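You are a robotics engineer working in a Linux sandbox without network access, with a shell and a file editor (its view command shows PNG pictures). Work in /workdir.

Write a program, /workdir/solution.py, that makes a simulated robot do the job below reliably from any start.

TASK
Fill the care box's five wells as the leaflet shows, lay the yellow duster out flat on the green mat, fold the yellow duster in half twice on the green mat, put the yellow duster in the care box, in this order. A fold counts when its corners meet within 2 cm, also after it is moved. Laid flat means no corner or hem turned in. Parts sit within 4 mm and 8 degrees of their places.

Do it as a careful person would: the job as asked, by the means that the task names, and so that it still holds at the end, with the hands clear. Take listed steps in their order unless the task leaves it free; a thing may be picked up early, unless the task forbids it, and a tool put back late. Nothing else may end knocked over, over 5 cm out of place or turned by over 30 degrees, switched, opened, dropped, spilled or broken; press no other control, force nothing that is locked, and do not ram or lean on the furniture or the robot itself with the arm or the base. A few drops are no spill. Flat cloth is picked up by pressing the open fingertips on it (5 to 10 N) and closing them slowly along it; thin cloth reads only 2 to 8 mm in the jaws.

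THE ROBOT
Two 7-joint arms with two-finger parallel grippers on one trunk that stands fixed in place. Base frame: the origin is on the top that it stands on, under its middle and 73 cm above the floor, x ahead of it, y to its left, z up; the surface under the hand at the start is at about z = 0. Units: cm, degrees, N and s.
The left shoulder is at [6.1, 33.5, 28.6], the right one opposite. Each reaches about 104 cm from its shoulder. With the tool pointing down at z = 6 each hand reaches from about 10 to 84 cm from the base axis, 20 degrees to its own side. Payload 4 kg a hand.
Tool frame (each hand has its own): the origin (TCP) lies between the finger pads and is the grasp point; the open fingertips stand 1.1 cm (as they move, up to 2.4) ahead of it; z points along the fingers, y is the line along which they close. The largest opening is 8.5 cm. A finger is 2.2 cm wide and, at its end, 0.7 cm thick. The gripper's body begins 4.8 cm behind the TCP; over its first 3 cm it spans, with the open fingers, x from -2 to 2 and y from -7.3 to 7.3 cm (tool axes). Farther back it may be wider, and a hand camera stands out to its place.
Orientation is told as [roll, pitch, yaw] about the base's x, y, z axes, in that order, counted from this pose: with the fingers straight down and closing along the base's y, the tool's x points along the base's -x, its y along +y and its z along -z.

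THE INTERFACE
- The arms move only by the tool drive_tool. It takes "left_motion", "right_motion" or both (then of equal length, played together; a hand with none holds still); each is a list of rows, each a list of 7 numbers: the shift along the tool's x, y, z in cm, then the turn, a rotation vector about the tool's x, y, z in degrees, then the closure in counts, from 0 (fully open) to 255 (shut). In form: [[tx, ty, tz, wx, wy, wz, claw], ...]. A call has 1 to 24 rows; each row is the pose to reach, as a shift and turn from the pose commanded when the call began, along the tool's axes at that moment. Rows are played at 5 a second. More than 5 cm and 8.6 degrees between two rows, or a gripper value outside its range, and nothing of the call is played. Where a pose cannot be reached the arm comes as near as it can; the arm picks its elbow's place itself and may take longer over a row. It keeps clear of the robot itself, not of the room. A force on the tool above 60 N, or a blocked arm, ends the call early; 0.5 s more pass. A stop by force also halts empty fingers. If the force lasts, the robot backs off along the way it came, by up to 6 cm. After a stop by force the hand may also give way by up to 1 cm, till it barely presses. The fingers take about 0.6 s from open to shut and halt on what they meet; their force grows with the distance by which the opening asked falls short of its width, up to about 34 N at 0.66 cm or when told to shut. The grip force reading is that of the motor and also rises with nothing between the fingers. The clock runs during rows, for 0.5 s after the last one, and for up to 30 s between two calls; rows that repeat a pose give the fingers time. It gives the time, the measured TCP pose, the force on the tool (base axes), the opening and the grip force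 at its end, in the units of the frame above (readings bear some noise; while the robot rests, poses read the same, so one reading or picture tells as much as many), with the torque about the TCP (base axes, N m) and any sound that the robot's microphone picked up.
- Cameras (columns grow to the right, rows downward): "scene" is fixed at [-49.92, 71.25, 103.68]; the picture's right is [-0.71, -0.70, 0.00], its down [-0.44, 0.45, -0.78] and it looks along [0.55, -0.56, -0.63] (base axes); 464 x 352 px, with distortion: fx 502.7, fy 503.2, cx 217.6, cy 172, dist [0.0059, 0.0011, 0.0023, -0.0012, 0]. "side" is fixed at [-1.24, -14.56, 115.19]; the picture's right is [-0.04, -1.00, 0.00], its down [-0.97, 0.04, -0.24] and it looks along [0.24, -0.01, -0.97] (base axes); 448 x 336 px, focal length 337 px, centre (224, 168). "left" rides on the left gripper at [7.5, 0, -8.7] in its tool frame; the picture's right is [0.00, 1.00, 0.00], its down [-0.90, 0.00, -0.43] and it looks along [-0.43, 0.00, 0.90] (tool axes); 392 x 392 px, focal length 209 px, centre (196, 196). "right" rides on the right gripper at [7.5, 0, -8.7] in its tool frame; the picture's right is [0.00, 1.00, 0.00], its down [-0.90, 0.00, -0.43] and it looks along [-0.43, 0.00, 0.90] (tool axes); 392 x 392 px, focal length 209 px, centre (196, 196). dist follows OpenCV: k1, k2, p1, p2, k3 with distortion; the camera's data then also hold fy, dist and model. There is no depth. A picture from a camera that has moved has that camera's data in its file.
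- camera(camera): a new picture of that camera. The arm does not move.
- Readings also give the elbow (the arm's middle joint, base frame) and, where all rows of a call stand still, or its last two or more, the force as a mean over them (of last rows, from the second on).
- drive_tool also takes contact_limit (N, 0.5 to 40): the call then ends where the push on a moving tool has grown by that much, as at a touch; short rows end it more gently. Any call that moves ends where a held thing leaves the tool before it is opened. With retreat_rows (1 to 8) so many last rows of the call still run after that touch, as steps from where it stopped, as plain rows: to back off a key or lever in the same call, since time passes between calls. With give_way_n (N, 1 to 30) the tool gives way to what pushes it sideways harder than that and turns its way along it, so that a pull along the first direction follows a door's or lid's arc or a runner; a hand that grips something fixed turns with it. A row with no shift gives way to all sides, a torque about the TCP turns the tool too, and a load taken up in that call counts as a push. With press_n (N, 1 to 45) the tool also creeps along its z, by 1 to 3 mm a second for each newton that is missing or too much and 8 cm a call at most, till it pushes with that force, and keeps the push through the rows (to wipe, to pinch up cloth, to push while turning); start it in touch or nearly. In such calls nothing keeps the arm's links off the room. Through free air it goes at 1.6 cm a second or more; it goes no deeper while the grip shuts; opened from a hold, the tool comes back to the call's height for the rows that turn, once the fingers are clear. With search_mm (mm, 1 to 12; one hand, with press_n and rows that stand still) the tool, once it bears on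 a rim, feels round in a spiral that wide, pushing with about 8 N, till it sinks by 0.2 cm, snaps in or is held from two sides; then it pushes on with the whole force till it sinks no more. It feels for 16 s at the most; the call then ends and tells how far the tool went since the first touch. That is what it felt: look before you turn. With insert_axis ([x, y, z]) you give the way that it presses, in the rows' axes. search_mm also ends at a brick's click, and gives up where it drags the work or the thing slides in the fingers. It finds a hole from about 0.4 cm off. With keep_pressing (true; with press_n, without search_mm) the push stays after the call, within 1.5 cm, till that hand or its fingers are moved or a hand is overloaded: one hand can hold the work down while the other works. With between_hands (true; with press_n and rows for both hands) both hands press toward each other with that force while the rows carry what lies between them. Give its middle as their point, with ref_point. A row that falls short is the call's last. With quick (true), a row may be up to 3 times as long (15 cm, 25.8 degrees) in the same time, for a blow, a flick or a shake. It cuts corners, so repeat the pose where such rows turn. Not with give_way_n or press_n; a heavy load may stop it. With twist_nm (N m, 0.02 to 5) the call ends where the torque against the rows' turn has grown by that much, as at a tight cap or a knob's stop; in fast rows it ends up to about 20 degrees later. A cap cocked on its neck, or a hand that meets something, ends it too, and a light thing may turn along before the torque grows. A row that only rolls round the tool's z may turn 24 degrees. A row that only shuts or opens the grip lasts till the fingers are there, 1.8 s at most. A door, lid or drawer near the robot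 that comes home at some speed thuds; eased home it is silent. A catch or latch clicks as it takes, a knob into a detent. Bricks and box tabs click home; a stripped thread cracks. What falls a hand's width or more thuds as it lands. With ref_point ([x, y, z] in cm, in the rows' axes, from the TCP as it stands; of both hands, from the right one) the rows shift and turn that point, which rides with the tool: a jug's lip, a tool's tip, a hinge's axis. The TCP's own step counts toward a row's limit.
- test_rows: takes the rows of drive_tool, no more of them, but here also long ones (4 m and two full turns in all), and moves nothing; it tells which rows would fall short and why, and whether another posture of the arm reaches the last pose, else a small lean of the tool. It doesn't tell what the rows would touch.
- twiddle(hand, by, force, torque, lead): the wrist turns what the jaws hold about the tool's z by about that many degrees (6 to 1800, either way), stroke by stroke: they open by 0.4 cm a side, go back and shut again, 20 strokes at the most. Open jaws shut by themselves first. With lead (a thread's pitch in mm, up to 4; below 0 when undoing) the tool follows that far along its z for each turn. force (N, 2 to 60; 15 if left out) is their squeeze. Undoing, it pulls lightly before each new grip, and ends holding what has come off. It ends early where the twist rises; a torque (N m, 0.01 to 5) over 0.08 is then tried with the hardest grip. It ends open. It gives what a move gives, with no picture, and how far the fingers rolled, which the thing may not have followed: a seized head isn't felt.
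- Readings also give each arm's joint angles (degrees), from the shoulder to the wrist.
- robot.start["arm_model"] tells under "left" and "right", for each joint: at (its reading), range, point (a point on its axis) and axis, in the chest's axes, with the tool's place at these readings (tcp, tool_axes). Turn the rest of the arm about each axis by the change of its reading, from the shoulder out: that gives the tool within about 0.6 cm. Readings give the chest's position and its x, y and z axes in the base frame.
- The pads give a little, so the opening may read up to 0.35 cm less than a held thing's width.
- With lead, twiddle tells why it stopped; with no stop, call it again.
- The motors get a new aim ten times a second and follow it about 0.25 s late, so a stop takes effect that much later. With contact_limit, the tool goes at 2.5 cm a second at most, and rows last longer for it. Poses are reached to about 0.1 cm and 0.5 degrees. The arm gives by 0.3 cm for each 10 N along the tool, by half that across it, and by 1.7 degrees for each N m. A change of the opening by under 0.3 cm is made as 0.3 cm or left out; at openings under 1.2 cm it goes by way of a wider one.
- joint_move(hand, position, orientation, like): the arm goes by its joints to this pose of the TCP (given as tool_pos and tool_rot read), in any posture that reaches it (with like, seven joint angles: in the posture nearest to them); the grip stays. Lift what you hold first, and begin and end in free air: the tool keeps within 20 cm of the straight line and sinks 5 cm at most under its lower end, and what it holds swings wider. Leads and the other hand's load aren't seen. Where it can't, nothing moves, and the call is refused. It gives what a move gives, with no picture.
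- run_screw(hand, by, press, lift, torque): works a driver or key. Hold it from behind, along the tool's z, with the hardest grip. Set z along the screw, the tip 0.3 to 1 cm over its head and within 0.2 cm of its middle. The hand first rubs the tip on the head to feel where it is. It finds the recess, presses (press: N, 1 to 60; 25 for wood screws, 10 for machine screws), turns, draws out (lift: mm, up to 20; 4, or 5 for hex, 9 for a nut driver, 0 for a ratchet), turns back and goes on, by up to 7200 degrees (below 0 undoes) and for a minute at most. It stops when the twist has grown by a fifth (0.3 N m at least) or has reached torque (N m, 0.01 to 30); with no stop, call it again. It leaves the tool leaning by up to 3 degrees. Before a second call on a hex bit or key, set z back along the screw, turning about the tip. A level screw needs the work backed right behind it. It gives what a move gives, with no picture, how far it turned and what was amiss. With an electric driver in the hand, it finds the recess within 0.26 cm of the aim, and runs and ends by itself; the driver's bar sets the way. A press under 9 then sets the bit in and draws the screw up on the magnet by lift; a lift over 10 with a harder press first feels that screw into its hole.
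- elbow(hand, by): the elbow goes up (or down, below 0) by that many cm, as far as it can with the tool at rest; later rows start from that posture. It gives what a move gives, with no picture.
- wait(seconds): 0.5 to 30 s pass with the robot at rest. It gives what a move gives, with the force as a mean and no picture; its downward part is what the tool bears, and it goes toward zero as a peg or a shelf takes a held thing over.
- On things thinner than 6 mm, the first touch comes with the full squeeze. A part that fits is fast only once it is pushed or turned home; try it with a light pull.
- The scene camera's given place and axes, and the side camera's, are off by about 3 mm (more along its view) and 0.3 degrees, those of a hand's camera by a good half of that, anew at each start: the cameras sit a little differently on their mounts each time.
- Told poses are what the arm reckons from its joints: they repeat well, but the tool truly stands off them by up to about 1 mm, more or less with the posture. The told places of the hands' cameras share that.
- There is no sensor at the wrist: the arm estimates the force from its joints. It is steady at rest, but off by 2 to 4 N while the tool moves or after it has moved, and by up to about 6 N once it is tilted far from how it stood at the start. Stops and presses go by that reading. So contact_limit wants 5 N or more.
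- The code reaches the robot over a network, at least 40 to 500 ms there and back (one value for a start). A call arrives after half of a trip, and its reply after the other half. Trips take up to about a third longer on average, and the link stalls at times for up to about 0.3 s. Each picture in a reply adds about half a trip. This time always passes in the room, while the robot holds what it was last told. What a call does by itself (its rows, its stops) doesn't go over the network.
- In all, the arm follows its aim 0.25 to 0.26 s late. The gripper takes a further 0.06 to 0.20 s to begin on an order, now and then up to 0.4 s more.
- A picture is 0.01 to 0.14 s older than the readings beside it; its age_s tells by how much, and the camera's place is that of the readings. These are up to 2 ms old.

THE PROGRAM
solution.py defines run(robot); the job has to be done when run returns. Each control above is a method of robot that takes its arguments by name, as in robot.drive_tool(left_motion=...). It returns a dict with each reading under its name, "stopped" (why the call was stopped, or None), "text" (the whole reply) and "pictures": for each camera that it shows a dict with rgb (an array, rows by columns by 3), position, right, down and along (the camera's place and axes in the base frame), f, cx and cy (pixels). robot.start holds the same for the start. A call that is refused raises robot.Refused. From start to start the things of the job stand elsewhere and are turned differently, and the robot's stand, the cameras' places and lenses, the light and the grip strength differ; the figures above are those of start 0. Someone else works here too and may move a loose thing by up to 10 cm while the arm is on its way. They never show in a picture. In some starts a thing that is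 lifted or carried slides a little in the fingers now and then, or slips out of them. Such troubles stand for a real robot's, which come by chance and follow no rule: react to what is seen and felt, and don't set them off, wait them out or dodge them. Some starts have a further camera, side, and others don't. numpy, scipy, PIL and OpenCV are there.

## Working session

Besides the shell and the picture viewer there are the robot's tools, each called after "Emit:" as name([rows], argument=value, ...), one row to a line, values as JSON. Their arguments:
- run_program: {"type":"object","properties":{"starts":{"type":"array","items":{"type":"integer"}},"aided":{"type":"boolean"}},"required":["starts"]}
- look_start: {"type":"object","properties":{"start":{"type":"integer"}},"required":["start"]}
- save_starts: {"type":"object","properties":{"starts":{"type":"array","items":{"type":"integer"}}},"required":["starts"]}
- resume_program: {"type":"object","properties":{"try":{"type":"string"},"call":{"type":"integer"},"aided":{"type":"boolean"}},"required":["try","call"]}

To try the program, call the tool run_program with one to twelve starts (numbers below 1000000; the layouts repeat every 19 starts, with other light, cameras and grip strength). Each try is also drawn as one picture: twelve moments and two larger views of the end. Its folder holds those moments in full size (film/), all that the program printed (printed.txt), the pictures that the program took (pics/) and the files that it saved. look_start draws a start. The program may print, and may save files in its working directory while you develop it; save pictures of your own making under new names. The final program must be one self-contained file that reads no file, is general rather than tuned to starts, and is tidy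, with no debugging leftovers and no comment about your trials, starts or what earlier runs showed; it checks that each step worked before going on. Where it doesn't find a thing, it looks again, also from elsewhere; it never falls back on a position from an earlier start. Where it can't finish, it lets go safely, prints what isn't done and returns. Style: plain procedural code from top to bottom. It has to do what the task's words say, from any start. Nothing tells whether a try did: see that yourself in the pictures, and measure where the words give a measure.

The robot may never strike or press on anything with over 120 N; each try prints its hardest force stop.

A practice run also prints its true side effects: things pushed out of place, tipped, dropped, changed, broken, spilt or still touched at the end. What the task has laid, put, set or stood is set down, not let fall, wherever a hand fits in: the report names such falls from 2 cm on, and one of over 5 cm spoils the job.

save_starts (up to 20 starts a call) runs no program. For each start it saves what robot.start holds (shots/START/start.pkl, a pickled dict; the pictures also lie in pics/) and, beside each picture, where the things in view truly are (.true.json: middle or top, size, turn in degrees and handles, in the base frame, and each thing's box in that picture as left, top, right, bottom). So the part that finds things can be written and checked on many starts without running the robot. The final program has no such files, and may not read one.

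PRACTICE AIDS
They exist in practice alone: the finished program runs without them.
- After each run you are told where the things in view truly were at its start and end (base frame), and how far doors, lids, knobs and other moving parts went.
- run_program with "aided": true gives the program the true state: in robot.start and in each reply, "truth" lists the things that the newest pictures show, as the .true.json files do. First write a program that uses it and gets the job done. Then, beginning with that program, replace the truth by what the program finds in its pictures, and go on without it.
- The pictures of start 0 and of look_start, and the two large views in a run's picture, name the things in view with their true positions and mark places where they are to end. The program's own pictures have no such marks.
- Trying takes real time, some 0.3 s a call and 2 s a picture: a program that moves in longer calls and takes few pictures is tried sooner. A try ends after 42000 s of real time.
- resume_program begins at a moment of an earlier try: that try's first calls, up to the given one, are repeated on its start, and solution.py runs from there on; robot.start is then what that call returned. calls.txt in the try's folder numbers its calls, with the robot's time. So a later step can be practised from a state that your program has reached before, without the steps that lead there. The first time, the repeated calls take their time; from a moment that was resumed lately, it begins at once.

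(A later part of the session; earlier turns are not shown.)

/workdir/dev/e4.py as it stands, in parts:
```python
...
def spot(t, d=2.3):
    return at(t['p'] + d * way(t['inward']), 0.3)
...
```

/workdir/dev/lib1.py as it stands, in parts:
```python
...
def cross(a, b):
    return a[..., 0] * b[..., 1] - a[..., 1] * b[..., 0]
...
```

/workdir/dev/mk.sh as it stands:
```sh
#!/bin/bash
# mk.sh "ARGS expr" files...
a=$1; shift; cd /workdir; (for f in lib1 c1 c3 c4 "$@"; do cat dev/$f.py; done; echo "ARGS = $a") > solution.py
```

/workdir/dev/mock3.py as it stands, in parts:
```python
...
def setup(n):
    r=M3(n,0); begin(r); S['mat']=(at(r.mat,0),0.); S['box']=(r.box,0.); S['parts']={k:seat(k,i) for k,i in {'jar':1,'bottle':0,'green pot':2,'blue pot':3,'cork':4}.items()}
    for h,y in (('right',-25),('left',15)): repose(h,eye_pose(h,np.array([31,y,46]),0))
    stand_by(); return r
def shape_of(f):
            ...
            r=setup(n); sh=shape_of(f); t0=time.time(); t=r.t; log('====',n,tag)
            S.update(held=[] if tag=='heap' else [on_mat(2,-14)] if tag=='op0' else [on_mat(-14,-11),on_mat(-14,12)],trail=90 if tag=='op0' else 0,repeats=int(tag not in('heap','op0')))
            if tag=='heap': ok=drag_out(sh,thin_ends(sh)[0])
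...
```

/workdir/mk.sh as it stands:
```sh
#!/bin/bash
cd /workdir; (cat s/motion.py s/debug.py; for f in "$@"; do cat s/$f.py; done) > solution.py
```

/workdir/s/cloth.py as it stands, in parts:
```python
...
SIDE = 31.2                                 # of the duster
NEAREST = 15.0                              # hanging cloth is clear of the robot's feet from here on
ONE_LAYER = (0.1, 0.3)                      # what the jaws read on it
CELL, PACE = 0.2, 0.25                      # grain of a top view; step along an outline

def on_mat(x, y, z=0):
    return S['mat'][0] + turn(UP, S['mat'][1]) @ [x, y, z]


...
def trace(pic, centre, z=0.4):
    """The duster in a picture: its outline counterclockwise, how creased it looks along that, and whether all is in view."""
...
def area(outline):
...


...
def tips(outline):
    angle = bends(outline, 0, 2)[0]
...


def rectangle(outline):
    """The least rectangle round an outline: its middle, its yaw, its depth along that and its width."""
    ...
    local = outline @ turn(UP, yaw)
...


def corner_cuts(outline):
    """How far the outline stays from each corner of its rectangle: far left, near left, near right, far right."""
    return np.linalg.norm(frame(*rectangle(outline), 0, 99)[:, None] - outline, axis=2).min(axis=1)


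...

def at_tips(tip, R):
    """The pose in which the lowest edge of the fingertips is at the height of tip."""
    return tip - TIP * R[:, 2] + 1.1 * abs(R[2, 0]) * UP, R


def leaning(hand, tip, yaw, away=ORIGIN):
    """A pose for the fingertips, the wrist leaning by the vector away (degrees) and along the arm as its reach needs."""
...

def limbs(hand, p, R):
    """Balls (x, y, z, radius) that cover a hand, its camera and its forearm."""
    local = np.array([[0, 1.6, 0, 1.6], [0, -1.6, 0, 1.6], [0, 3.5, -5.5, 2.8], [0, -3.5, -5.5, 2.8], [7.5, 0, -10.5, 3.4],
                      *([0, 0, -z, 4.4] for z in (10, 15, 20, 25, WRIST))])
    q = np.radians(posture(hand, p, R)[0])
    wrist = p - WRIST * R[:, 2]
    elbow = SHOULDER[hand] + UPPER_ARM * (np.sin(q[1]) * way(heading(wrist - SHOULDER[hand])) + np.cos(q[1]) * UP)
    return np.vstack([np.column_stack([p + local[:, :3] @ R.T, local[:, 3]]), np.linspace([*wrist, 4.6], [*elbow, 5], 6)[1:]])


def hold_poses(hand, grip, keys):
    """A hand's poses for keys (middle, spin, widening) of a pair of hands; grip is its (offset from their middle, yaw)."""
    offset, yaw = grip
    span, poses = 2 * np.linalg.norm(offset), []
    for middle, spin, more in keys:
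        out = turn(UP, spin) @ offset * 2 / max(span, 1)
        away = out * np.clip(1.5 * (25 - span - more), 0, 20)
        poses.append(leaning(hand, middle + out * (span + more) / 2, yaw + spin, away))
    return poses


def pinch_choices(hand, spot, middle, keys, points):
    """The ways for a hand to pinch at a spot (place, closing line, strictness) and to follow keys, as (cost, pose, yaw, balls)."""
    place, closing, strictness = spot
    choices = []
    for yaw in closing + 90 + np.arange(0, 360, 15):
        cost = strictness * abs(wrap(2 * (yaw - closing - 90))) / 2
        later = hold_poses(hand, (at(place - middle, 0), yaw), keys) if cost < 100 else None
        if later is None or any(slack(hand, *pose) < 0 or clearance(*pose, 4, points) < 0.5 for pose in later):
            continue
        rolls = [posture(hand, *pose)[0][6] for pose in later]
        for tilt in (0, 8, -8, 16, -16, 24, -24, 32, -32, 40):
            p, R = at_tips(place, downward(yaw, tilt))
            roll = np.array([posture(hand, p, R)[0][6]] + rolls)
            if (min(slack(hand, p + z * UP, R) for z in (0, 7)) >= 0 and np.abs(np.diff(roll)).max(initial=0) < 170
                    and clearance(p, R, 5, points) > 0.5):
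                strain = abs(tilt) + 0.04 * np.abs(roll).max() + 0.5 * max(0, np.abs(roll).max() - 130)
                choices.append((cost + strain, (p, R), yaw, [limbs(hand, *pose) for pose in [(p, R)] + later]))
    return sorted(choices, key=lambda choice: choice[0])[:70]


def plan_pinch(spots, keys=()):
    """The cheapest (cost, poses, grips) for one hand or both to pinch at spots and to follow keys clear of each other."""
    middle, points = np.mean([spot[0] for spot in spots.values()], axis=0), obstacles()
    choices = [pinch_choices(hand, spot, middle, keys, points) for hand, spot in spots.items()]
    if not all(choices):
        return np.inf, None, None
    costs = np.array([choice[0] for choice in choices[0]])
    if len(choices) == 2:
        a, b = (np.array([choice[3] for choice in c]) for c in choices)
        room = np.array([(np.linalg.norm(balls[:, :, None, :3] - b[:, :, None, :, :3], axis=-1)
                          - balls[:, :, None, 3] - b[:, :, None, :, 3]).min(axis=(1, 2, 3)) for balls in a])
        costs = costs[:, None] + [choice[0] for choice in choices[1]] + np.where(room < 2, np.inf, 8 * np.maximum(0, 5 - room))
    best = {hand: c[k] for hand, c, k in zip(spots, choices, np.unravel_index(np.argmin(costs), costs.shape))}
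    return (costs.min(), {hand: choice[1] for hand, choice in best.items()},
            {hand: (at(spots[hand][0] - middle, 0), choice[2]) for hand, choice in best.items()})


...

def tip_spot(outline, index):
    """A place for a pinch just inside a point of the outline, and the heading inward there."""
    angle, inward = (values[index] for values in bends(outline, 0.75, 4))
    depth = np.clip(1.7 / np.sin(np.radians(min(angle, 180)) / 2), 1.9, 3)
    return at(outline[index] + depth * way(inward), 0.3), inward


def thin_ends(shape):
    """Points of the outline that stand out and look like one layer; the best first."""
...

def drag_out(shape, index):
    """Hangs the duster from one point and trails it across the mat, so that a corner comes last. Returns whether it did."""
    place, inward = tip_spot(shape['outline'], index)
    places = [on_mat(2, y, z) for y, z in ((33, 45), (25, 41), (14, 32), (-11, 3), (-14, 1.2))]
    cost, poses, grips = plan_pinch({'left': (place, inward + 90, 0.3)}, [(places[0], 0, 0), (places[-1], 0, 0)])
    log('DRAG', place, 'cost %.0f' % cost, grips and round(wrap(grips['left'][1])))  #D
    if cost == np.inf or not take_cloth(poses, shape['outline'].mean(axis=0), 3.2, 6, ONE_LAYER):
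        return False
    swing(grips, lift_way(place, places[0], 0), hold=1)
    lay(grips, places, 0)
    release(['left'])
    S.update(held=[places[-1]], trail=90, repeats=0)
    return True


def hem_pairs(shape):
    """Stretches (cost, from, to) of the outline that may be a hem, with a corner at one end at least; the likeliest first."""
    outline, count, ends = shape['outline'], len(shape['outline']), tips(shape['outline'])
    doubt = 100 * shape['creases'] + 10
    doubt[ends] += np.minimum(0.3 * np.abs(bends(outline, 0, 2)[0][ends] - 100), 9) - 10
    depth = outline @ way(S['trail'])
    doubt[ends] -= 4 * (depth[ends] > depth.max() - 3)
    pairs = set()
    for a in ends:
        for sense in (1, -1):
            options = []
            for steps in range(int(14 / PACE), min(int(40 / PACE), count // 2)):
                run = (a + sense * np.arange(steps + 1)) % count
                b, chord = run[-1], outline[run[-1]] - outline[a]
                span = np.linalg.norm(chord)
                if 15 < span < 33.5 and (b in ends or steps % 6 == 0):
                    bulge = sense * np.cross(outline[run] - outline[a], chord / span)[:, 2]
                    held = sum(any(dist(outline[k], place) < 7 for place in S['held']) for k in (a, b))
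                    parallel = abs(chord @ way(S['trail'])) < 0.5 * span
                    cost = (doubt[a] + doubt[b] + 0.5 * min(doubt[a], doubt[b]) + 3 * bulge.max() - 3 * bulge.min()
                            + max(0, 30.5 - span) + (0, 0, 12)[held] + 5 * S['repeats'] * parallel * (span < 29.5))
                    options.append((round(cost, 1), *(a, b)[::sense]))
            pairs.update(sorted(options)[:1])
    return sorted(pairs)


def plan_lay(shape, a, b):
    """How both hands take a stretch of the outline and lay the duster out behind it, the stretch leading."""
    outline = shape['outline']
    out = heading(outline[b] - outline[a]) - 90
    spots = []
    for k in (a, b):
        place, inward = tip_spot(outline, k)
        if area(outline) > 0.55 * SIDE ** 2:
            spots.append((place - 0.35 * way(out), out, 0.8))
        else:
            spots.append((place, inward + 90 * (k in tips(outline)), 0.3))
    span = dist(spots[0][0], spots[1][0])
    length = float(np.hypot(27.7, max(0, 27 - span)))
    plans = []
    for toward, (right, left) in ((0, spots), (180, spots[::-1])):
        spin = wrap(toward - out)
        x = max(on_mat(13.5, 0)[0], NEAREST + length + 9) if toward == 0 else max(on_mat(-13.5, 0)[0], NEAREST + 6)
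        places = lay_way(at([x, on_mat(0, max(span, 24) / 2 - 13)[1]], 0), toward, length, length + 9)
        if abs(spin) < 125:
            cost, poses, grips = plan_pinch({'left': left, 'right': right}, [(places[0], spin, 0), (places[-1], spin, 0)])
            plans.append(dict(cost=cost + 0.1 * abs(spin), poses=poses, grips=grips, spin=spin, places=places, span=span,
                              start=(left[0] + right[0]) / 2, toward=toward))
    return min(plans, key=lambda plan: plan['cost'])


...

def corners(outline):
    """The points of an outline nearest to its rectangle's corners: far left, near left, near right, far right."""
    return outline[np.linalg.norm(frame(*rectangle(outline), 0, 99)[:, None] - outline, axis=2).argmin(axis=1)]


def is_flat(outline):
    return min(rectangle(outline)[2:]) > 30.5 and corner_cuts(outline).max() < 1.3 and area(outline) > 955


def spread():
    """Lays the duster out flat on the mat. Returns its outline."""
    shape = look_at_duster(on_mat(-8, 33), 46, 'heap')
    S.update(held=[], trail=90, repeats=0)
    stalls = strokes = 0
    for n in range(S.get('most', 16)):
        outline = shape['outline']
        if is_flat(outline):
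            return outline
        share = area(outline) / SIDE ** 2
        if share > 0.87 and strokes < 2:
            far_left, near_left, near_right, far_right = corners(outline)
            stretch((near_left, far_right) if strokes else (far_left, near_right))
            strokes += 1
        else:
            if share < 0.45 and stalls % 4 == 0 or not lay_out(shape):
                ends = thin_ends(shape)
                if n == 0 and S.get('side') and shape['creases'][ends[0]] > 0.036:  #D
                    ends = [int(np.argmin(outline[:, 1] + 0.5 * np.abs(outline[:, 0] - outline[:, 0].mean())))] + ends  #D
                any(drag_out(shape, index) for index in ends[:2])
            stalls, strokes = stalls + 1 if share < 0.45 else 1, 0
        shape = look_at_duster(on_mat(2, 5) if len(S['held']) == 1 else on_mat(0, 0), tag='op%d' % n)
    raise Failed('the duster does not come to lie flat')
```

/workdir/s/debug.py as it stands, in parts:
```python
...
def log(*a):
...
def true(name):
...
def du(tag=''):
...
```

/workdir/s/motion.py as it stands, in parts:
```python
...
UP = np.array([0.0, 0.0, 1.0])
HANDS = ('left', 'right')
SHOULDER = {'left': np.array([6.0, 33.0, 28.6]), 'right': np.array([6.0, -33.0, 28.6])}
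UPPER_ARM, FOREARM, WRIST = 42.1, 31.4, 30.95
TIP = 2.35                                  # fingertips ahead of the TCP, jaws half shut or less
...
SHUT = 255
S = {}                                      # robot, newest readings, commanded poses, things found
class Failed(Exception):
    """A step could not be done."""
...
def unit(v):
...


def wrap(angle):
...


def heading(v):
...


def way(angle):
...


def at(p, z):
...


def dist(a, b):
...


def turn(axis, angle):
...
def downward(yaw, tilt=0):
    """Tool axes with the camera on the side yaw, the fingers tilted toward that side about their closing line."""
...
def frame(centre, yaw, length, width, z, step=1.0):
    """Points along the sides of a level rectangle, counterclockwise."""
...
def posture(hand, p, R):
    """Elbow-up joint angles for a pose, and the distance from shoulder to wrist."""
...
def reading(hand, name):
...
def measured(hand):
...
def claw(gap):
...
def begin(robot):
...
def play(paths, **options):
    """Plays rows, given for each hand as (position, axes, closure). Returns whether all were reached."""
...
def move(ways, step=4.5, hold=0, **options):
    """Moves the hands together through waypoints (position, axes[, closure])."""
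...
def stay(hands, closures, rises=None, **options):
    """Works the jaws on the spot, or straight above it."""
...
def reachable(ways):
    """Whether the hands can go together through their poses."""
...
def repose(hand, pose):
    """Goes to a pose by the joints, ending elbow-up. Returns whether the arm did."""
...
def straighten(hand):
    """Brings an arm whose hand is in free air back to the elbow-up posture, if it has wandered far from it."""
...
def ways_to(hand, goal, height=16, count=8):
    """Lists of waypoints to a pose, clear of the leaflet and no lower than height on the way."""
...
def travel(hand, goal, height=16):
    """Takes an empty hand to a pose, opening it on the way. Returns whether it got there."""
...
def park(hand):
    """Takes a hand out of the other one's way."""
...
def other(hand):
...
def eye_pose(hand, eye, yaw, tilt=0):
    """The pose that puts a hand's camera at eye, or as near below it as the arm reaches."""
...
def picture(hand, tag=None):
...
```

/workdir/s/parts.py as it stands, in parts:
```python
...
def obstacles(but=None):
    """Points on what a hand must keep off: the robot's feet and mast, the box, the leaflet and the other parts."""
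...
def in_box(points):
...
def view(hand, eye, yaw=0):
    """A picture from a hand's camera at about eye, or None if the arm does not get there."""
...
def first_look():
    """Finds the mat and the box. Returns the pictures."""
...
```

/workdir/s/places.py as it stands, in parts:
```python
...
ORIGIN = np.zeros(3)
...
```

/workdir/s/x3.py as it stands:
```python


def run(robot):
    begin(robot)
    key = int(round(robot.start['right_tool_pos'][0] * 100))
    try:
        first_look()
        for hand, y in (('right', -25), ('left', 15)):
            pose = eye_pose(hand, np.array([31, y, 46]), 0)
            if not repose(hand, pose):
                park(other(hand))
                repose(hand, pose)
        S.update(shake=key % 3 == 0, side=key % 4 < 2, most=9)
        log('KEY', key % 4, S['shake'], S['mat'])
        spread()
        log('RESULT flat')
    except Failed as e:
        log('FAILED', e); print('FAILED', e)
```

```bash
cd /workdir; python3 - <<'EOF'
c=open('s/cloth.py').read()
head=c[:c.index('def corner_cuts(')]
head=head.replace("ONE_LAYER = (0.1, 0.3)                      # what the jaws read on it\n","THIN, TWO_LAYERS = 0.1, 0.32                # the least that the jaws read on it\n")
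hem=c[c.index('def tip_spot('):c.index('def drag_out(')]
pairs=c[c.index('def hem_pairs('):c.index('def plan_lay(')]
pairs=pairs.replace("+ (0, 0, 12)[held] + 5 * S['repeats'] * parallel * (span < 29.5))","+ (0, 0, 12)[held] + 5 * S['repeats'] * parallel * (span < 29.5)\n                            + 15 * sum(dist(outline[k], place) < 5 for k in (a, b) for place in S['missed']))")
new=head+'''def corners(outline):
    """Where the lines along an outline's four sides meet: far left, near left, near right, far right."""
    ends = np.linalg.norm(frame(*rectangle(outline), 0, 99)[:, None] - outline, axis=2).argmin(axis=1)
    lines = []
    for a, b in zip(np.roll(ends, 1), ends):
        run = outline[(a + np.arange(10, max((b - a) % len(outline) - 10, 12))) % len(outline), :2]
        normal = np.linalg.svd(run - run.mean(axis=0))[2][1]
        lines.append([*normal, -normal @ run.mean(axis=0)])
    meets = np.cross(lines, np.roll(lines, -1, 0))
    return meets / (meets[:, 2:] + 1e-9) * [1, 1, 0]


def measures(outline):
    """An outline's sides (far, left, near, right), and how far it stays from each of their corners."""
    points = corners(outline)
    return np.linalg.norm(points - np.roll(points, 1, 0), axis=1), np.linalg.norm(points[:, None] - outline, axis=2).min(axis=1)


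def lies_on_mat(outline):
    return np.abs((outline - S['mat'][0]) @ turn(UP, S['mat'][1]))[:, :2].max() < 21


def stand_by(hand):
    """Takes a hand off the mat."""
    if hand == 'left':
        park(hand)
    else:
        travel(hand, leaning(hand, at([24, S['mat'][0][1] - 36], 24), 0))


def look_at_duster(centre, height=52, hand='left', tag='look'):
    """The whole duster from above. Looks from other places till it is in view."""
    z, elsewhere = max(centre[2], 0.4), [on_mat(-4, 26), on_mat(0, 0), on_mat(2, -30), on_mat(10, 24), on_mat(-16, 40)]
    for attempt in range(8):
        stand_by(other(hand))
        pose = eye_pose(hand, at(centre, height), 0, 8)
        shape = pose and travel(hand, pose) and trace(picture(hand, tag), centre, z)
        if shape and (shape['whole'] or attempt > 2):
            du(tag); log('area %.0f' % area(shape['outline']), 'sides, cuts', *(m.round(1) for m in measures(shape['outline'])))  #D
            for either in HANDS:
                straighten(either)
            return shape
        log('LOOK AGAIN', centre, bool(pose), bool(shape))  #D
        centre = rectangle(shape['outline'])[0] if shape else elsewhere[attempt % len(elsewhere)]
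        hand, height = 'left' if centre[1] > on_mat(0, -20)[1] else 'right', min(height + 10, 52)
    raise Failed('the duster is nowhere to be seen')


# ---------------------------------------------------------------- holding cloth

'''+c[c.index('def at_tips('):c.index('def limbs(')]+'''def limbs(hand, p, R):
    """Balls (x, y, z, radius) that cover a hand, its camera and its arm."""
    local = np.array([[0, 1.6, 0, 1.6], [0, -1.6, 0, 1.6], [0, 3.5, -5.5, 2.8], [0, -3.5, -5.5, 2.8], [7.5, 0, -10.5, 3.4],
                      *([0, 0, -z, 4.4] for z in (10, 15, 20, 25, WRIST))])
    q = np.radians(posture(hand, p, R)[0])
    wrist = p - WRIST * R[:, 2]
    elbow = SHOULDER[hand] + UPPER_ARM * (np.sin(q[1]) * way(heading(wrist - SHOULDER[hand])) + np.cos(q[1]) * UP)
    return np.vstack([np.column_stack([p + local[:, :3] @ R.T, local[:, 3]]), np.linspace([*wrist, 4.6], [*elbow, 5], 6)[1:],
                      np.linspace([*elbow, 5], [*SHOULDER[hand], 5.5], 7)[1:]])


def hold_poses(hand, grip, keys):
    """A hand's poses for keys (middle, spin, widening) of a pair of hands; grip is its (offset from their middle, yaw)."""
    offset, yaw = grip
    span, poses = 2 * np.linalg.norm(offset), []
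    for middle, spin, more in keys:
        out = turn(UP, spin) @ offset * 2 / max(span, 1)
        tip = middle + out * (span + more) / 2
        across = np.clip(1.8 * (tip[1] - 12), 0, 36) * np.clip((tip[2] - 1.2) / 7, 0, 1) * (hand == 'right') * out[0] ** 2
        poses.append(leaning(hand, tip, yaw + spin, out * np.clip(1.5 * (25 - span - more), 0, 19) + across * way(-90)))
    return poses


'''+c[c.index('def pinch_choices('):c.index('def plan_pinch(')]+'''def plan_pinch(spots, lift, lay):
    """The cheapest way for one hand or both to pinch at spots and to follow the keys of lift and lay clear of each other."""
    middle, points = np.mean([spot[0] for spot in spots.values()], axis=0), obstacles()
    choices = [pinch_choices(hand, spot, middle, [lift[-1], lay[-1]], points) for hand, spot in spots.items()]
    if not all(choices):
        return dict(cost=np.inf)
    costs = np.array([choice[0] for choice in choices[0]])
    if len(choices) == 2:
        a, b = (np.array([choice[3] for choice in c]) for c in choices)
        room = np.array([(np.linalg.norm(balls[:, :, None, :3] - b[:, :, None, :, :3], axis=-1)
                          - balls[:, :, None, 3] - b[:, :, None, :, 3]).min(axis=(1, 2, 3)) for balls in a])
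        costs = costs[:, None] + [choice[0] for choice in choices[1]] + np.where(room < 1.5, np.inf, 8 * np.maximum(0, 5 - room))
    best = {hand: c[k] for hand, c, k in zip(spots, choices, np.unravel_index(np.argmin(costs), costs.shape))}
    return dict(cost=costs.min(), lift=lift, lay=lay, poses={hand: choice[1] for hand, choice in best.items()},
                grips={hand: (at(spots[hand][0] - middle, 0), choice[2]) for hand, choice in best.items()})


def reach_down(plan, gap):
    """Sets the fingertips just above the cloth, hand by hand, if the arms can follow the whole plan. Returns whether it did."""
    if plan['cost'] == np.inf:
        return False
    poses = plan['poses']
    log('GRIPS', *(p + TIP * R[:, 2] for p, R in poses.values()), 'cost %.0f spin %.0f' % (plan['cost'], plan['lift'][-1][1]), *[(round(wrap(g[1])), round(np.degrees(np.arcsin(poses[h][1][2, 0])))) for h, g in plan['grips'].items()])  #D
    ways = {hand: next(ways_to(hand, (p + 7 * UP, R), count=6), None) for hand, (p, R) in poses.items()}
    for first in ways if all(ways.values()) else ():
        if reachable({hand: (path + path[-1:] * 8 if hand == first else [S['aim'][hand]] * 8 + path) + [poses[hand]]
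                      + hold_poses(hand, plan['grips'][hand], plan['lift'] + plan['lay']) for hand, path in ways.items()}):
            return (all(move({hand: ways[hand]}) for hand in sorted(ways, key=lambda hand: hand != first))
                    and move({hand: [(p + 0.3 * UP, R, claw(gap))] for hand, (p, R) in poses.items()}, step=2.5))
    return False


def pinch(hands, gap, force, shift=ORIGIN):
    """Presses the open fingertips on the cloth, shuts them along it while the hands shift, and lifts a little."""
    for wait in (3, 0, 0):
        shares = [0] * wait + list(np.linspace(0, 1, 7)[1:]) + [1]
        closures = [claw(gap * (1 - f)) for f in shares[:-2]] + [SHUT] * 2
        if play({hand: [(S['aim'][hand][0] + f * gap * shift, S['aim'][hand][1], c) for f, c in zip(shares, closures)]
                 for hand in hands}, press_n=force):
            break
        gap = max(reading(hand, 'finger_gap') for hand in hands)
    pinched = [reading(hand, 'finger_gap') for hand in hands]  #D
    play({hand: [(measured(hand)[0] + z * UP, S['aim'][hand][1], SHUT) for z in (0.2, 0.2, 0.7, 1.4, 2.2)] for hand in hands})
    log('pinched', pinched, [reading(hand, 'finger_gap') for hand in hands], 'gap %.1f F %.0f' % (gap, force))  #D


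def holds_cloth(hands):
    return all(reading(hand, 'finger_gap') > THIN for hand in hands)


def release(hands, gap=4.5):
    stay(hands, [claw(gap)] * 7, [0, 0, 0, 1, 3, 6, 10])


def take_cloth(poses, centre, gap, force, least=0.15):
    """Pinches the cloth in each hand; one whose jaws read under least tries again farther in. Returns whether all hold some."""
    pinch(list(poses), gap, force)
    for hand, (p, R) in poses.items():
        for attempt in (1, 2, 3):
            if reading(hand, 'finger_gap') < least:
                stay([hand], [claw(gap + 0.3 * attempt)] * 3, [-0.8, -0.8, 0.5])
                move({hand: [(p + 0.5 * attempt * way(heading(centre - p)) + 0.3 * UP, R)]}, step=1)
                pinch([hand], gap + 0.3 * attempt, force + 2)
    if holds_cloth(poses):
        return True
    release(list(poses))
    return False


def swing(grips, keys, step=4.5, **options):
    """Takes the hands through keys (middle, spin, widening), also if one loses the cloth. Returns whether they got through."""
    fine = [keys[0]]
    for a, b in zip(keys, keys[1:]):
        count = int(np.ceil(max(np.linalg.norm(b[0] - a[0]) / 9, abs(b[1] - a[1]) / 20, abs(b[2] - a[2]) / 6, 0.1)))
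        fine += [[u + (v - u) * (k + 1) / count for u, v in zip(a, b)] for k in range(count)]
    ways = {hand: hold_poses(hand, grip, fine) for hand, grip in grips.items()}
    for _ in range(3):
        if move(ways, step=step, **options):
            return True
        if 'left the tool' not in S['last']['text'] or 'contact_limit' in options:
            break
        nearest = np.argmin(sum(np.linalg.norm([p - S['aim'][hand][0] for p, R in ways[hand]], axis=1) for hand in ways))
        ways = {hand: path[nearest:] for hand, path in ways.items()}
    return False


def lift_keys(start, top, spin, more=0):
    """Keys from the table up to top, turning by spin on the way."""
    return [(at(start, 8), 0, 0), (at(0.7 * start + 0.3 * top, 0.75 * top[2] + 1), 0.3 * spin, 0),
            (at(0.3 * start + 0.7 * top, top[2] + 1), 0.7 * spin, more), (top, spin, more)]


def lay_way(end, toward, length, run):
    """Places through which the top of a hanging cloth goes, so that its lower hem trails and it comes to lie straight."""
    return [at(end - s * way(toward), z) for s, z in ((run, length + 2.5), (run - 7, length - 2), (4, 2.6), (0, 1.1))]


def plan_lay(spots, places, spin, more=0):
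    start = np.mean([spot[0] for spot in spots.values()], axis=0)
    return plan_pinch(spots, lift_keys(start, places[0], spin, more), [(place, spin, more) for place in places[1:]])


def lay(grips, keys):
    """Draws the hanging cloth down onto the table."""
    if not swing(grips, keys, step=3.2):
        swing(grips, keys[-1:], step=3.2)


# ---------------------------------------------------------------- spreading the duster

'''+hem+'''def drag_out(shape):
    """Hangs the duster from one point and trails it across the mat, so that a corner comes last. Returns whether it did."""
    outline = shape['outline']
    places = [on_mat(2, y, z) for y, z in ((33, 45), (14, 32), (-11, 3), (-14, 1.2))]
    for index in thin_ends(shape)[:4]:
        place, inward = tip_spot(outline, index)
        plan = plan_lay({'left': (place, inward + 90, 0.3)}, places, 0)
        if reach_down(plan, 3.6):
            S.update(held=[place], trail=90, repeats=0)
            if not take_cloth(plan['poses'], outline.mean(axis=0), 3.6, 7):
                return False
            swing(plan['grips'], plan['lift'], hold=1)
            lay(plan['grips'], [(on_mat(2, 25, 41), 0, 0)] + plan['lay'])
            release(['left'])
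            S['held'] = [places[-1]]
            return True
    return False


'''+pairs+'''def hem_plans(outline, a, b, gap):
    """The ways for both hands to take a stretch of the outline and to lay the duster out behind it, the stretch leading."""
    out = heading(outline[b] - outline[a]) - 90
    spots = []
    for k in (a, b):
        place, inward = tip_spot(outline, k)
        if area(outline) > 0.55 * SIDE ** 2:
            spots.append((place - (gap / 2 + S['inset'] - 1.7) * way(out), out, 0.8))
        else:
            spots.append((place, inward + 90 * (k in tips(outline)), 0.3))
    span = dist(spots[0][0], spots[1][0])
    length = float(np.hypot(27.7, max(0, 27 - span)))
    for toward, (right, left) in ((0, spots), (180, spots[::-1])):
        spin = wrap(toward - out)
        x = max(on_mat(13.5, 0)[0], NEAREST + length + 9) if toward == 0 else max(on_mat(-13.5, 0)[0], NEAREST + 6)
        places = lay_way(at([x, on_mat(0, max(span, 24) / 2 - 14)[1]], 0), toward, length, length + 9)
        if abs(spin) < 125:
            plan = plan_lay({'left': left, 'right': right}, places, spin)
            yield dict(plan, cost=plan['cost'] + 0.1 * abs(spin), span=span, toward=toward, ends=outline[[a, b]])


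def draw_taut(plan):
    """Moves the left hand away from the right one till the cloth pulls on that. Returns by how much."""
    top, spin, _ = plan['lift'][-1]
    most, rest = 33 - plan['span'], reading('right', 'wrist_force')[1]
    p, R = measured('left')
    for _ in range(3):
        done = swing({'left': plan['grips']['left']}, [(top + most / 2 * way(90), spin, most)], step=0.5, contact_limit=5)
        pull = reading('right', 'wrist_force')[1] - rest
        log('pull %.1f' % pull, [reading(h, 'finger_gap') for h in HANDS])  #D
        if done or pull > 1.3 or not holds_cloth(HANDS):
            break
    after = measured('left')
    more = (after[0] + TIP * after[1][:, 2] - p - TIP * R[:, 2])[1]
    log('taut %.1f -> %.1f' % (plan['span'], plan['span'] + more))  #D
    return more - 0.8


def smooth_hem(toward, gap):
    """Opens the jaws with the fingertips on the mat, so that the outer fingers draw the pinched ridge flat."""
    move({hand: [(S['aim'][hand][0] - 0.5 * UP, S['aim'][hand][1])] for hand in HANDS})
    gaps = [0] * 2 + list(np.linspace(1.3, gap, 5)) + [gap] * 2
    play({hand: [(S['aim'][hand][0] + g / 2 * way(toward), S['aim'][hand][1], claw(g) if g else SHUT) for g in gaps]
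          for hand in HANDS}, press_n=4)
    stay(HANDS, [claw(gap)] * 4, [1, 3, 6, 10])


def lay_out(shape):
    """Lifts the duster by its likeliest hem, draws that taut and lays the rest out behind it. Returns whether it did."""
    outline = shape['outline']
    gap, S['inset'], force, iron = S['vary']()
    pairs = hem_pairs(shape)[:5]
    log('pairs', [(float(c), outline[a][:2].round().tolist(), outline[b][:2].round().tolist()) for c, a, b in pairs[:3]])  #D
    plans = []
    for cost, a, b in pairs:
        if sum(rank < cost for rank, plan in plans) < 3:
            plans += [(cost + 0.08 * plan['cost'], plan) for plan in hem_plans(outline, a, b, gap)]
    plan = next((plan for _, plan in sorted(plans, key=lambda p: p[0]) if reach_down(plan, gap)), None)
    if plan is None:
        return False
    log('LAY span %.1f to %d' % (plan['span'], plan['toward']), 'var', gap, S['inset'], force, iron)  #D
    if not take_cloth(plan['poses'], outline.mean(axis=0), gap, force):
        S['missed'] += list(plan['ends'])
        return False
    swing(plan['grips'], plan['lift'], hold=2)
    more = draw_taut(plan) if plan['span'] < 26.8 and holds_cloth(HANDS) else np.clip(27.9 - plan['span'], 0.2, 0.6)
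    du('hang')  #D
    lay(plan['grips'], [(place + more / 2 * way(90), spin, more) for place, spin, _ in plan['lay']])
    du('laid')  #D
    if iron and holds_cloth(HANDS) and all(abs(S['aim'][hand][1][0, 1]) > 0.9 for hand in HANDS):
        log('IRON')  #D
        smooth_hem(plan['toward'], gap + 0.8)
    else:
        release(HANDS)
    S.update(held=[measured(hand)[0] for hand in HANDS], trail=plan['toward'] + 180, missed=[],
             repeats=(S['repeats'] if abs(plan['lift'][-1][1]) < 40 else 0) + 1)
    return True


def is_flat(outline):
    sides, cuts = measures(outline)
    return sides.min() > 30 and cuts.max() < 0.9 and area(outline) > 940 and lies_on_mat(outline)


def spread(shape):
    """Lays the duster out flat on the mat. Returns its outline."""
    S.update(held=[], missed=[], trail=90, repeats=0)
    stalls = 0
    for n in range(S.get('most', 20)):
        if is_flat(shape['outline']):
            return shape['outline']
        share = area(shape['outline']) / SIDE ** 2
        hang = share < 0.45 and stalls % 4 == 0 or len(S['missed']) > 4
        done = drag_out(shape) if hang else lay_out(shape)
        if not done:
            S['missed'] += [ORIGIN]
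        elif hang:
            S['missed'] = []
        stalls = stalls + done if share < 0.45 else 1
        shape = look_at_duster(on_mat(2, 5 * hang) if done else rectangle(shape['outline'])[0], tag='op%d' % n)
    raise Failed('the duster does not come to lie flat')


# ---------------------------------------------------------------- folding and stowing the duster

def fold(left, right, end, toward, gap, force, least):
    """Lifts the duster at two places, so that its halves hang together, and lays it down with that crease leading."""
    closing = heading(left - right) - 90
    places = lay_way(end, toward, 14.2, S['run'])
    plan = plan_lay({'left': (left, closing, 5), 'right': (right, closing, 5)}, places, wrap(toward - closing), 0.2)
    if reach_down(plan, gap) and take_cloth(plan['poses'], (left + right) / 2, gap, force, least):
        du('ridge')  #D
        swing(plan['grips'], plan['lift'], step=3.2, hold=1)
        du('hang')  #D
        lay(plan['grips'], plan['lay'])
        du('laid')  #D
        release(HANDS, 5)


def fold_once(outline):
    """Folds the flat duster across. The middle of each side is measured from the hem that was not pinched."""
    far_left, near_left, near_right, far_right = corners(outline)
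    sense = -np.sign(way(S['trail'])[0])
    left, right = ((far + near) / 2 + sense * unit(far - near) * max(0, SIDE - dist(far, near)) / 2
                   for far, near in ((far_left, near_left), (far_right, near_right)))
    inward = 2 * unit(right - left)
    fold(at(left + inward, 0.3), at(right - inward, 0.3), on_mat(11, -3), 0, 4.6, 7, 0.15)
    return look_at_duster(on_mat(4.6, -3), 38, tag='fold1')


def fold_again(outline):
    far_left, near_left, near_right, far_right = corners(outline)
    far, near = (far_left + far_right) / 2, (near_left + near_right) / 2
    inward = unit(near - far)
    fold(at(far + 2.3 * inward, 0.55), at(near - 2 * inward, 0.55), on_mat(4.6, -16), -90, 3, 18, TWO_LAYERS)
    return look_at_duster(on_mat(4.6, -10, 0.7), 32, 'right', tag='fold2')


def is_folded(outline, depth, width):
    sides, cuts = measures(outline)
    return np.abs(sides - [width, depth, width, depth]).max() < 2.5 and cuts.max() < 2.5


def stow(outline):
    """Takes the packet by its second crease, one finger holding it down while the other sweeps under, and trails it into the box."""
    far_left, near_left, near_right, far_right = corners(outline)
    yaw = heading(far_right - near_right)
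    place = (far_right + near_right) / 2 + 1.6 * way(yaw + 90)
    p, R = at_tips(at(place, 0.9), turn(way(yaw), 7) @ downward(yaw))
    spin = S['box'][1] - yaw
    keys = [(in_box([3.1, y, z]), spin, 0) for y, z in ((10, 8), (0, 7), (-4, 4), (-5.5, 2.4))]
    plan = dict(cost=0, poses={'right': (p, R)}, grips={'right': (ORIGIN, yaw)}, lift=[(at(place, 6), 0, 0)], lay=keys)
    if reach_down(plan, 4.6):
        pinch(['right'], 4.6, 14, way(yaw + 90) / 2)
        if holds_cloth(['right']):
            swing(plan['grips'], plan['lift'] + keys, step=2.5)
        release(['right'], 5)
    return look_at_duster(in_box([3.1, 0, 1.4]), 34, 'right', tag='stow')
'''
open('s/cloth.py','w').write(new)
open('s/x3.py','w').write('''

def run(robot):
    begin(robot)
    key = int(round(robot.start['right_tool_pos'][0] * 100))
    rng = np.random.default_rng(key)
    try:
        first_look()
        for hand, y in (('right', -25), ('left', 15)):
            pose = eye_pose(hand, np.array([31, y, 46]), 0)
            if not repose(hand, pose):
                park(other(hand))
                repose(hand, pose)
        S['parts'] = {}
        S.update(most=9, run=(23, 27)[key % 2])
        S['vary'] = lambda: (*[(3.6, 0.5, 7), (4.2, 0.4, 7), (3.2, 0.9, 8)][rng.integers(3)], bool(rng.integers(2)))
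        log('KEY', key % 2, S['mat'])
        outline = spread(look_at_duster(on_mat(-8, 33), 46, tag='heap'))
        log('RESULT flat')
        outline = fold_once(outline)['outline']; pairs('fold1')
        if not is_folded(outline, SIDE / 2, SIDE): raise Failed('fold 1')
        outline = fold_again(outline)['outline']; pairs('fold2')
        if not is_folded(outline, SIDE / 2, SIDE / 2): raise Failed('fold 2')
        stow(outline); pairs('stow')
    except Failed as e:
        log('FAILED', e); print('FAILED', e)
''')
d=open('s/debug.py').read()
d+='''def pairs(tag):
    t = true('yellow duster')
    if t:
        C = np.array(t['own_corners']); log('RESULT', tag, sorted(round(float(np.linalg.norm(C[i] - C[j])), 1) for i in range(4) for j in range(i)))
'''
open('s/debug.py','w').write(d)
m=open('dev/mock3.py').read()
m=m[:m.index("            S.update(held=[] if")]+'''            S.update(held=[] if tag=='heap' else [on_mat(2,-14)] if tag=='op0' else [on_mat(-14,-11),on_mat(-14,12)],trail=90 if tag=='op0' else 0,repeats=int(tag not in('heap','op0')),missed=[],vary=lambda:(3.6,.5,7,True))
            ok=drag_out(sh) if tag=='heap' else lay_out(sh)
            print(n,tag,ok,'%.1f/%.0f'%(time.time()-t0,r.t-t),end=' | ')
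'''
open('dev/mock3.py','w').write(m)
open('dev/mock4.py','w').write('''# folds and stow on ideal outlines
exec(open('/workdir/dev/mock3.py').read().split("if __name__=='__main__':\\n    os.makedirs('/tmp/m3'")[0])
os.makedirs('/tmp/m3',exist_ok=True); os.chdir('/tmp/m3'); os.system('rm -f log.txt')
seen=set()
for n in range(19):
    r=setup(n)
    if tuple(S['mat'][0]) in seen: continue
    seen.add(tuple(S['mat'][0])); log('====',n,S['mat'][0]); S.update(trail=0,run=int(sys.argv[1]))
    r.cloth=frame(on_mat(4.6,-3),0,15.6,31.2,.4,.25); o=fold_once(frame(on_mat(0,0),4,31,31,0,.25))['outline']
    r.cloth=frame(on_mat(4.6,-10),0,15.6,15.6,.4,.25); o=fold_again(o)['outline']
    r.cloth=frame(in_box([3.1,0,0]),0,15.6,15.6,1.4,.25); stow(o)
''')
EOF
python3 dev/mock4.py 27 2>&1 | tail; grep -E "====|GRIPS|TEST|AGAIN" /tmp/m3/log.txt | cut -d']' -f2- | cut -c1-150
```

```text
Traceback (most recent call last):
  File "/workdir/dev/mock4.py", line 9, in <module>
    r.cloth=frame(on_mat(4.6,-3),0,15.6,31.2,.4,.25); o=fold_once(frame(on_mat(0,0),4,31,31,0,.25))['outline']
                                                        ^^^^^^^^^
NameError: name 'fold_once' is not defined
 ==== 0 [39.5  8.5  0. ]
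```

```bash
cd /workdir; ./mk.sh vision places models parts cloth x3; python3 dev/mock4.py 27 2>&1 | tail; grep -E "====|GRIPS|TEST|AGAIN" /tmp/m3/log.txt | cut -d']' -f2- | cut -c1-150
```

```text
Traceback (most recent call last):
  File "/workdir/dev/mock4.py", line 6, in <module>
    r=setup(n)
  File "<string>", line 22, in setup
TypeError: stand_by() missing 1 required positional argument: 'hand'grep: /tmp/m3/log.txt: No such file or directory
```

```bash
cd /workdir; sed -i "s/stand_by(); return r/stand_by('right'); return r/" dev/mock3.py; python3 dev/mock4.py 27 2>&1 | tail; grep -E "====|GRIPS|TEST|AGAIN" /tmp/m3/log.txt | cut -d']' -f2- | cut -c1-150
```

```text
ROOM 1.3822205879047775 121.30000000000089
ROOM 1.3822205900682505 121.30000000000089
ROOM 1.3822205900682363 121.7000000000009
ROOM 1.3822205900682505 122.1000000000009
ROOM 1.3822206745053265 121.9000000000009
ROOM 1.3822205900683997 121.30000000000089
ROOM 1.3822205900682505 121.30000000000089
 ==== 0 [39.5  8.5  0. ]
 GRIPS [38.46 21.96  0.3 ] [40.34 -4.97  0.3 ] cost 5 spin -4 (-86, 0) (94, 0)
 GRIPS [49.6   5.5   0.55] [38.3  5.5  0.7] cost 20 spin 0 (0, 0) (-180, -8)
 GRIPS [44.1  -7.59  0.9 ] cost 0 spin 0 (0, 0)
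 ==== 1 [39.5 13.5  0. ]
 GRIPS [38.46 26.96  0.3 ] [40.34  0.03  0.3 ] cost 5 spin -4 (-86, 0) (94, 0)
 GRIPS [49.6  10.5   0.55] [38.3 10.5  0.7] cost 20 spin 0 (0, 0) (-180, -8)
 GRIPS [44.1  -2.59  0.9 ] cost 0 spin 0 (0, 0)
 ==== 2 [39.5 23.5  0. ]
 GRIPS [38.46 36.96  0.3 ] [40.34 10.03  0.3 ] cost 5 spin -4 (94, 0) (94, 0)
 GRIPS [49.6  20.5   0.55] [38.3 20.5  0.7] cost 20 spin 0 (0, 0) (-180, -8)
 GRIPS [44.1   7.41  0.9 ] cost 0 spin 0 (0, 0)
 ==== 4 [39.5 33.5  0. ]
 GRIPS [38.46 46.96  0.3 ] [40.34 20.03  0.3 ] cost 5 spin -4 (94, 0) (94, 0)
 GRIPS [49.6  30.5   0.55] [38.3 30.5  0.7] cost 19 spin 0 (0, 0) (-180, -8)
 GRIPS [44.1  17.41  0.9 ] cost 0 spin 0 (0, 0)
 ==== 9 [34.5 28.5  0. ]
 GRIPS [33.46 41.96  0.3 ] [35.34 15.03  0.3 ] cost 5 spin -4 (94, 0) (94, 0)
 GRIPS [44.6  25.5   0.55] [33.3 25.5  0.7] cost 19 spin 0 (0, 0) (-180, -8)
 GRIPS [39.1  12.41  0.9 ] cost 0 spin 0 (0, 0)
 ==== 13 [34.5 18.5  0. ]
 GRIPS [33.46 31.96  0.3 ] [35.34  5.03  0.3 ] cost 6 spin -4 (-86, 0) (94, 0)
 GRIPS [44.6  15.5   0.55] [33.3 15.5  0.7] cost 20 spin 0 (0, 0) (-180, -8)
 GRIPS [39.1   2.41  0.9 ] cost 0 spin 0 (0, 0)
 ==== 17 [39.5 18.5  0. ]
 GRIPS [38.46 31.96  0.3 ] [40.34  5.03  0.3 ] cost 5 spin -4 (-86, 0) (94, 0)
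 GRIPS [49.6  15.5   0.55] [38.3 15.5  0.7] cost 20 spin 0 (0, 0) (-180, -8)
 GRIPS [44.1   2.41  0.9 ] cost 0 spin 0 (0, 0)
```

```bash
cd /workdir; python3 - <<'EOF'
c=open('s/cloth.py').read()
c=c.replace("def plan_pinch(spots, lift, lay):","def plan_pinch(spots, lift, lay, margin):").replace("8 * np.maximum(0, 5 - room))","8 * np.maximum(0, margin - room))")
c=c.replace("def plan_lay(spots, places, spin, more=0):","def plan_lay(spots, places, spin, more=0, margin=5):").replace("for place in places[1:]])\n","for place in places[1:]], margin)\n")
old=c[c.index("    plan = plan_lay({'left': (left, closing, 5)"):c.index("        du('ridge')")]
new='''    spots = {'left': (left, closing, 5), 'right': (right, closing, 5)}
    plans = (plan_lay(spots, places, wrap(toward - closing), 0.2, margin) for margin in (6, 9))
    plan = next((plan for plan in plans if reach_down(plan, gap)), None)
    if plan and take_cloth(plan['poses'], (left + right) / 2, gap, force, least):
'''
c=c.replace(old,new)
open('s/cloth.py','w').write(c)
EOF
./mk.sh vision places models parts cloth x3; python3 dev/mock4.py 23 2>&1 | tail -3; grep -E "====|GRIPS|TEST|AGAIN" /tmp/m3/log.txt | cut -d']' -f2- | cut -c1-150 | grep 0.55; python3 dev/mock3.py '024_start[0459]' heap,op0,op1,op5 2>&1 | tail -20; grep -E "====|GRIPS|TEST|AGAIN" /tmp/m3/log.txt | cut -d']' -f2- | cut -c1-150 | paste - -
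```

```text
ROOM 1.3822205900682505 121.30000000000089
 GRIPS [49.6   5.5   0.55] [38.3   5.5   0.85] cost 23 spin 0 (0, 0) (-180, -16)
 GRIPS [49.6  10.5   0.55] [38.3  10.5   0.85] cost 22 spin 0 (0, 0) (-180, -16)
 GRIPS [49.6  30.5   0.55] [38.3 30.5  0.7] cost 27 spin 0 (0, 0) (-180, -8)
 GRIPS [44.6  25.5   0.85] [33.3  25.5   0.55] cost 22 spin 0 (0, -16) (-180, 0)
 GRIPS [44.6  15.5   0.55] [33.3  15.5   0.85] cost 22 spin 0 (0, 0) (-180, -16)
 GRIPS [49.6  15.5   0.55] [38.3  15.5   0.85] cost 22 spin 0 (0, 0) (-180, -16)
0 heap True 0.1/20 | 0 op0 True 3.8/44 | 0 op1 True 2.0/38 | 0 op5 True 1.9/43 | 4 heap True 0.2/21 | 4 op0 True 1.7/36 | 4 op1 True 1.4/37 | 4 op5 True 1.5/37 | 5 heap True 0.2/22 | 5 op0 True 1.4/47 | 5 op1 True 1.5/40 | 5 op5 True 2.0/33 | 9 heap True 0.1/21 | 9 op0 True 1.5/37 | 9 op1 True 1.0/37 | 9 op5 True 1.0/41 |  ==== 0 heap	 GRIPS [25.5  39.28  0.6 ] cost 19 spin 0 (28, -16)
 ==== 0 op0	 GRIPS [38.59 10.37  0.45] [45.96 -1.33  0.3 ] cost 29 spin -36 (106, -8) (18, 0)
 ==== 0 op1	 GRIPS [31.44 12.62  0.3 ] [54.47  0.83  0.3 ] cost 20 spin -63 (-1, 0) (145, 0)
 ==== 0 op5	 GRIPS [49.2  29.13  0.3 ] [47.53  4.81  0.3 ] cost 15 spin 4 (86, 0) (86, 0)
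 ==== 4 heap	 GRIPS [33.62 68.94  0.3 ] cost 3 spin 0 (58, 0)
 ==== 4 op0	 GRIPS [30.56 45.    0.3 ] [40.83 20.96  0.3 ] cost 9 spin -24 (-28, 0) (2, 0)
 ==== 4 op1	 GRIPS [32.42 52.8   0.3 ] [42.36 30.11  0.45] cost 28 spin -23 (56, 0) (22, 8)
 ==== 4 op5	 GRIPS [52.92 52.58  0.3 ] [39.23 31.27  0.45] cost 17 spin 35 (54, 0) (21, 8)
 ==== 5 heap	 GRIPS [23.47 68.3   0.3 ] cost 2 spin 0 (13, 0)
 ==== 5 op0	 GRIPS [44.3  53.63  0.3 ] [39.64 37.83  0.6 ] cost 33 spin 20 (89, 0) (66, 16)
 ==== 5 op1	 GRIPS [46.15 28.19  0.3 ] [23.2  41.22  0.75] cost 68 spin 120 (-30, 0) (-60, -24)
 ==== 5 op5	 GRIPS [36.11 50.78  0.3 ] [34.24 22.45  0.3 ] cost 6 spin 6 (105, 0) (30, 0)
 ==== 9 heap	 GRIPS [14.41 62.83  0.3 ] cost 2 spin 0 (18, 0)
 ==== 9 op0	 GRIPS [28.39 39.36  0.45] [35.91 15.04  0.3 ] cost 18 spin -19 (-11, -8) (89, 0)
 ==== 9 op1	 GRIPS [37.74 40.68  0.3 ] [31.81 14.12  0.3 ] cost 6 spin 13 (77, 0) (77, 0)
 ==== 9 op5	 GRIPS [39.49 39.42  0.3 ] [36.72 13.65  0.3 ] cost 6 spin 6 (84, 0) (84, 0)
```

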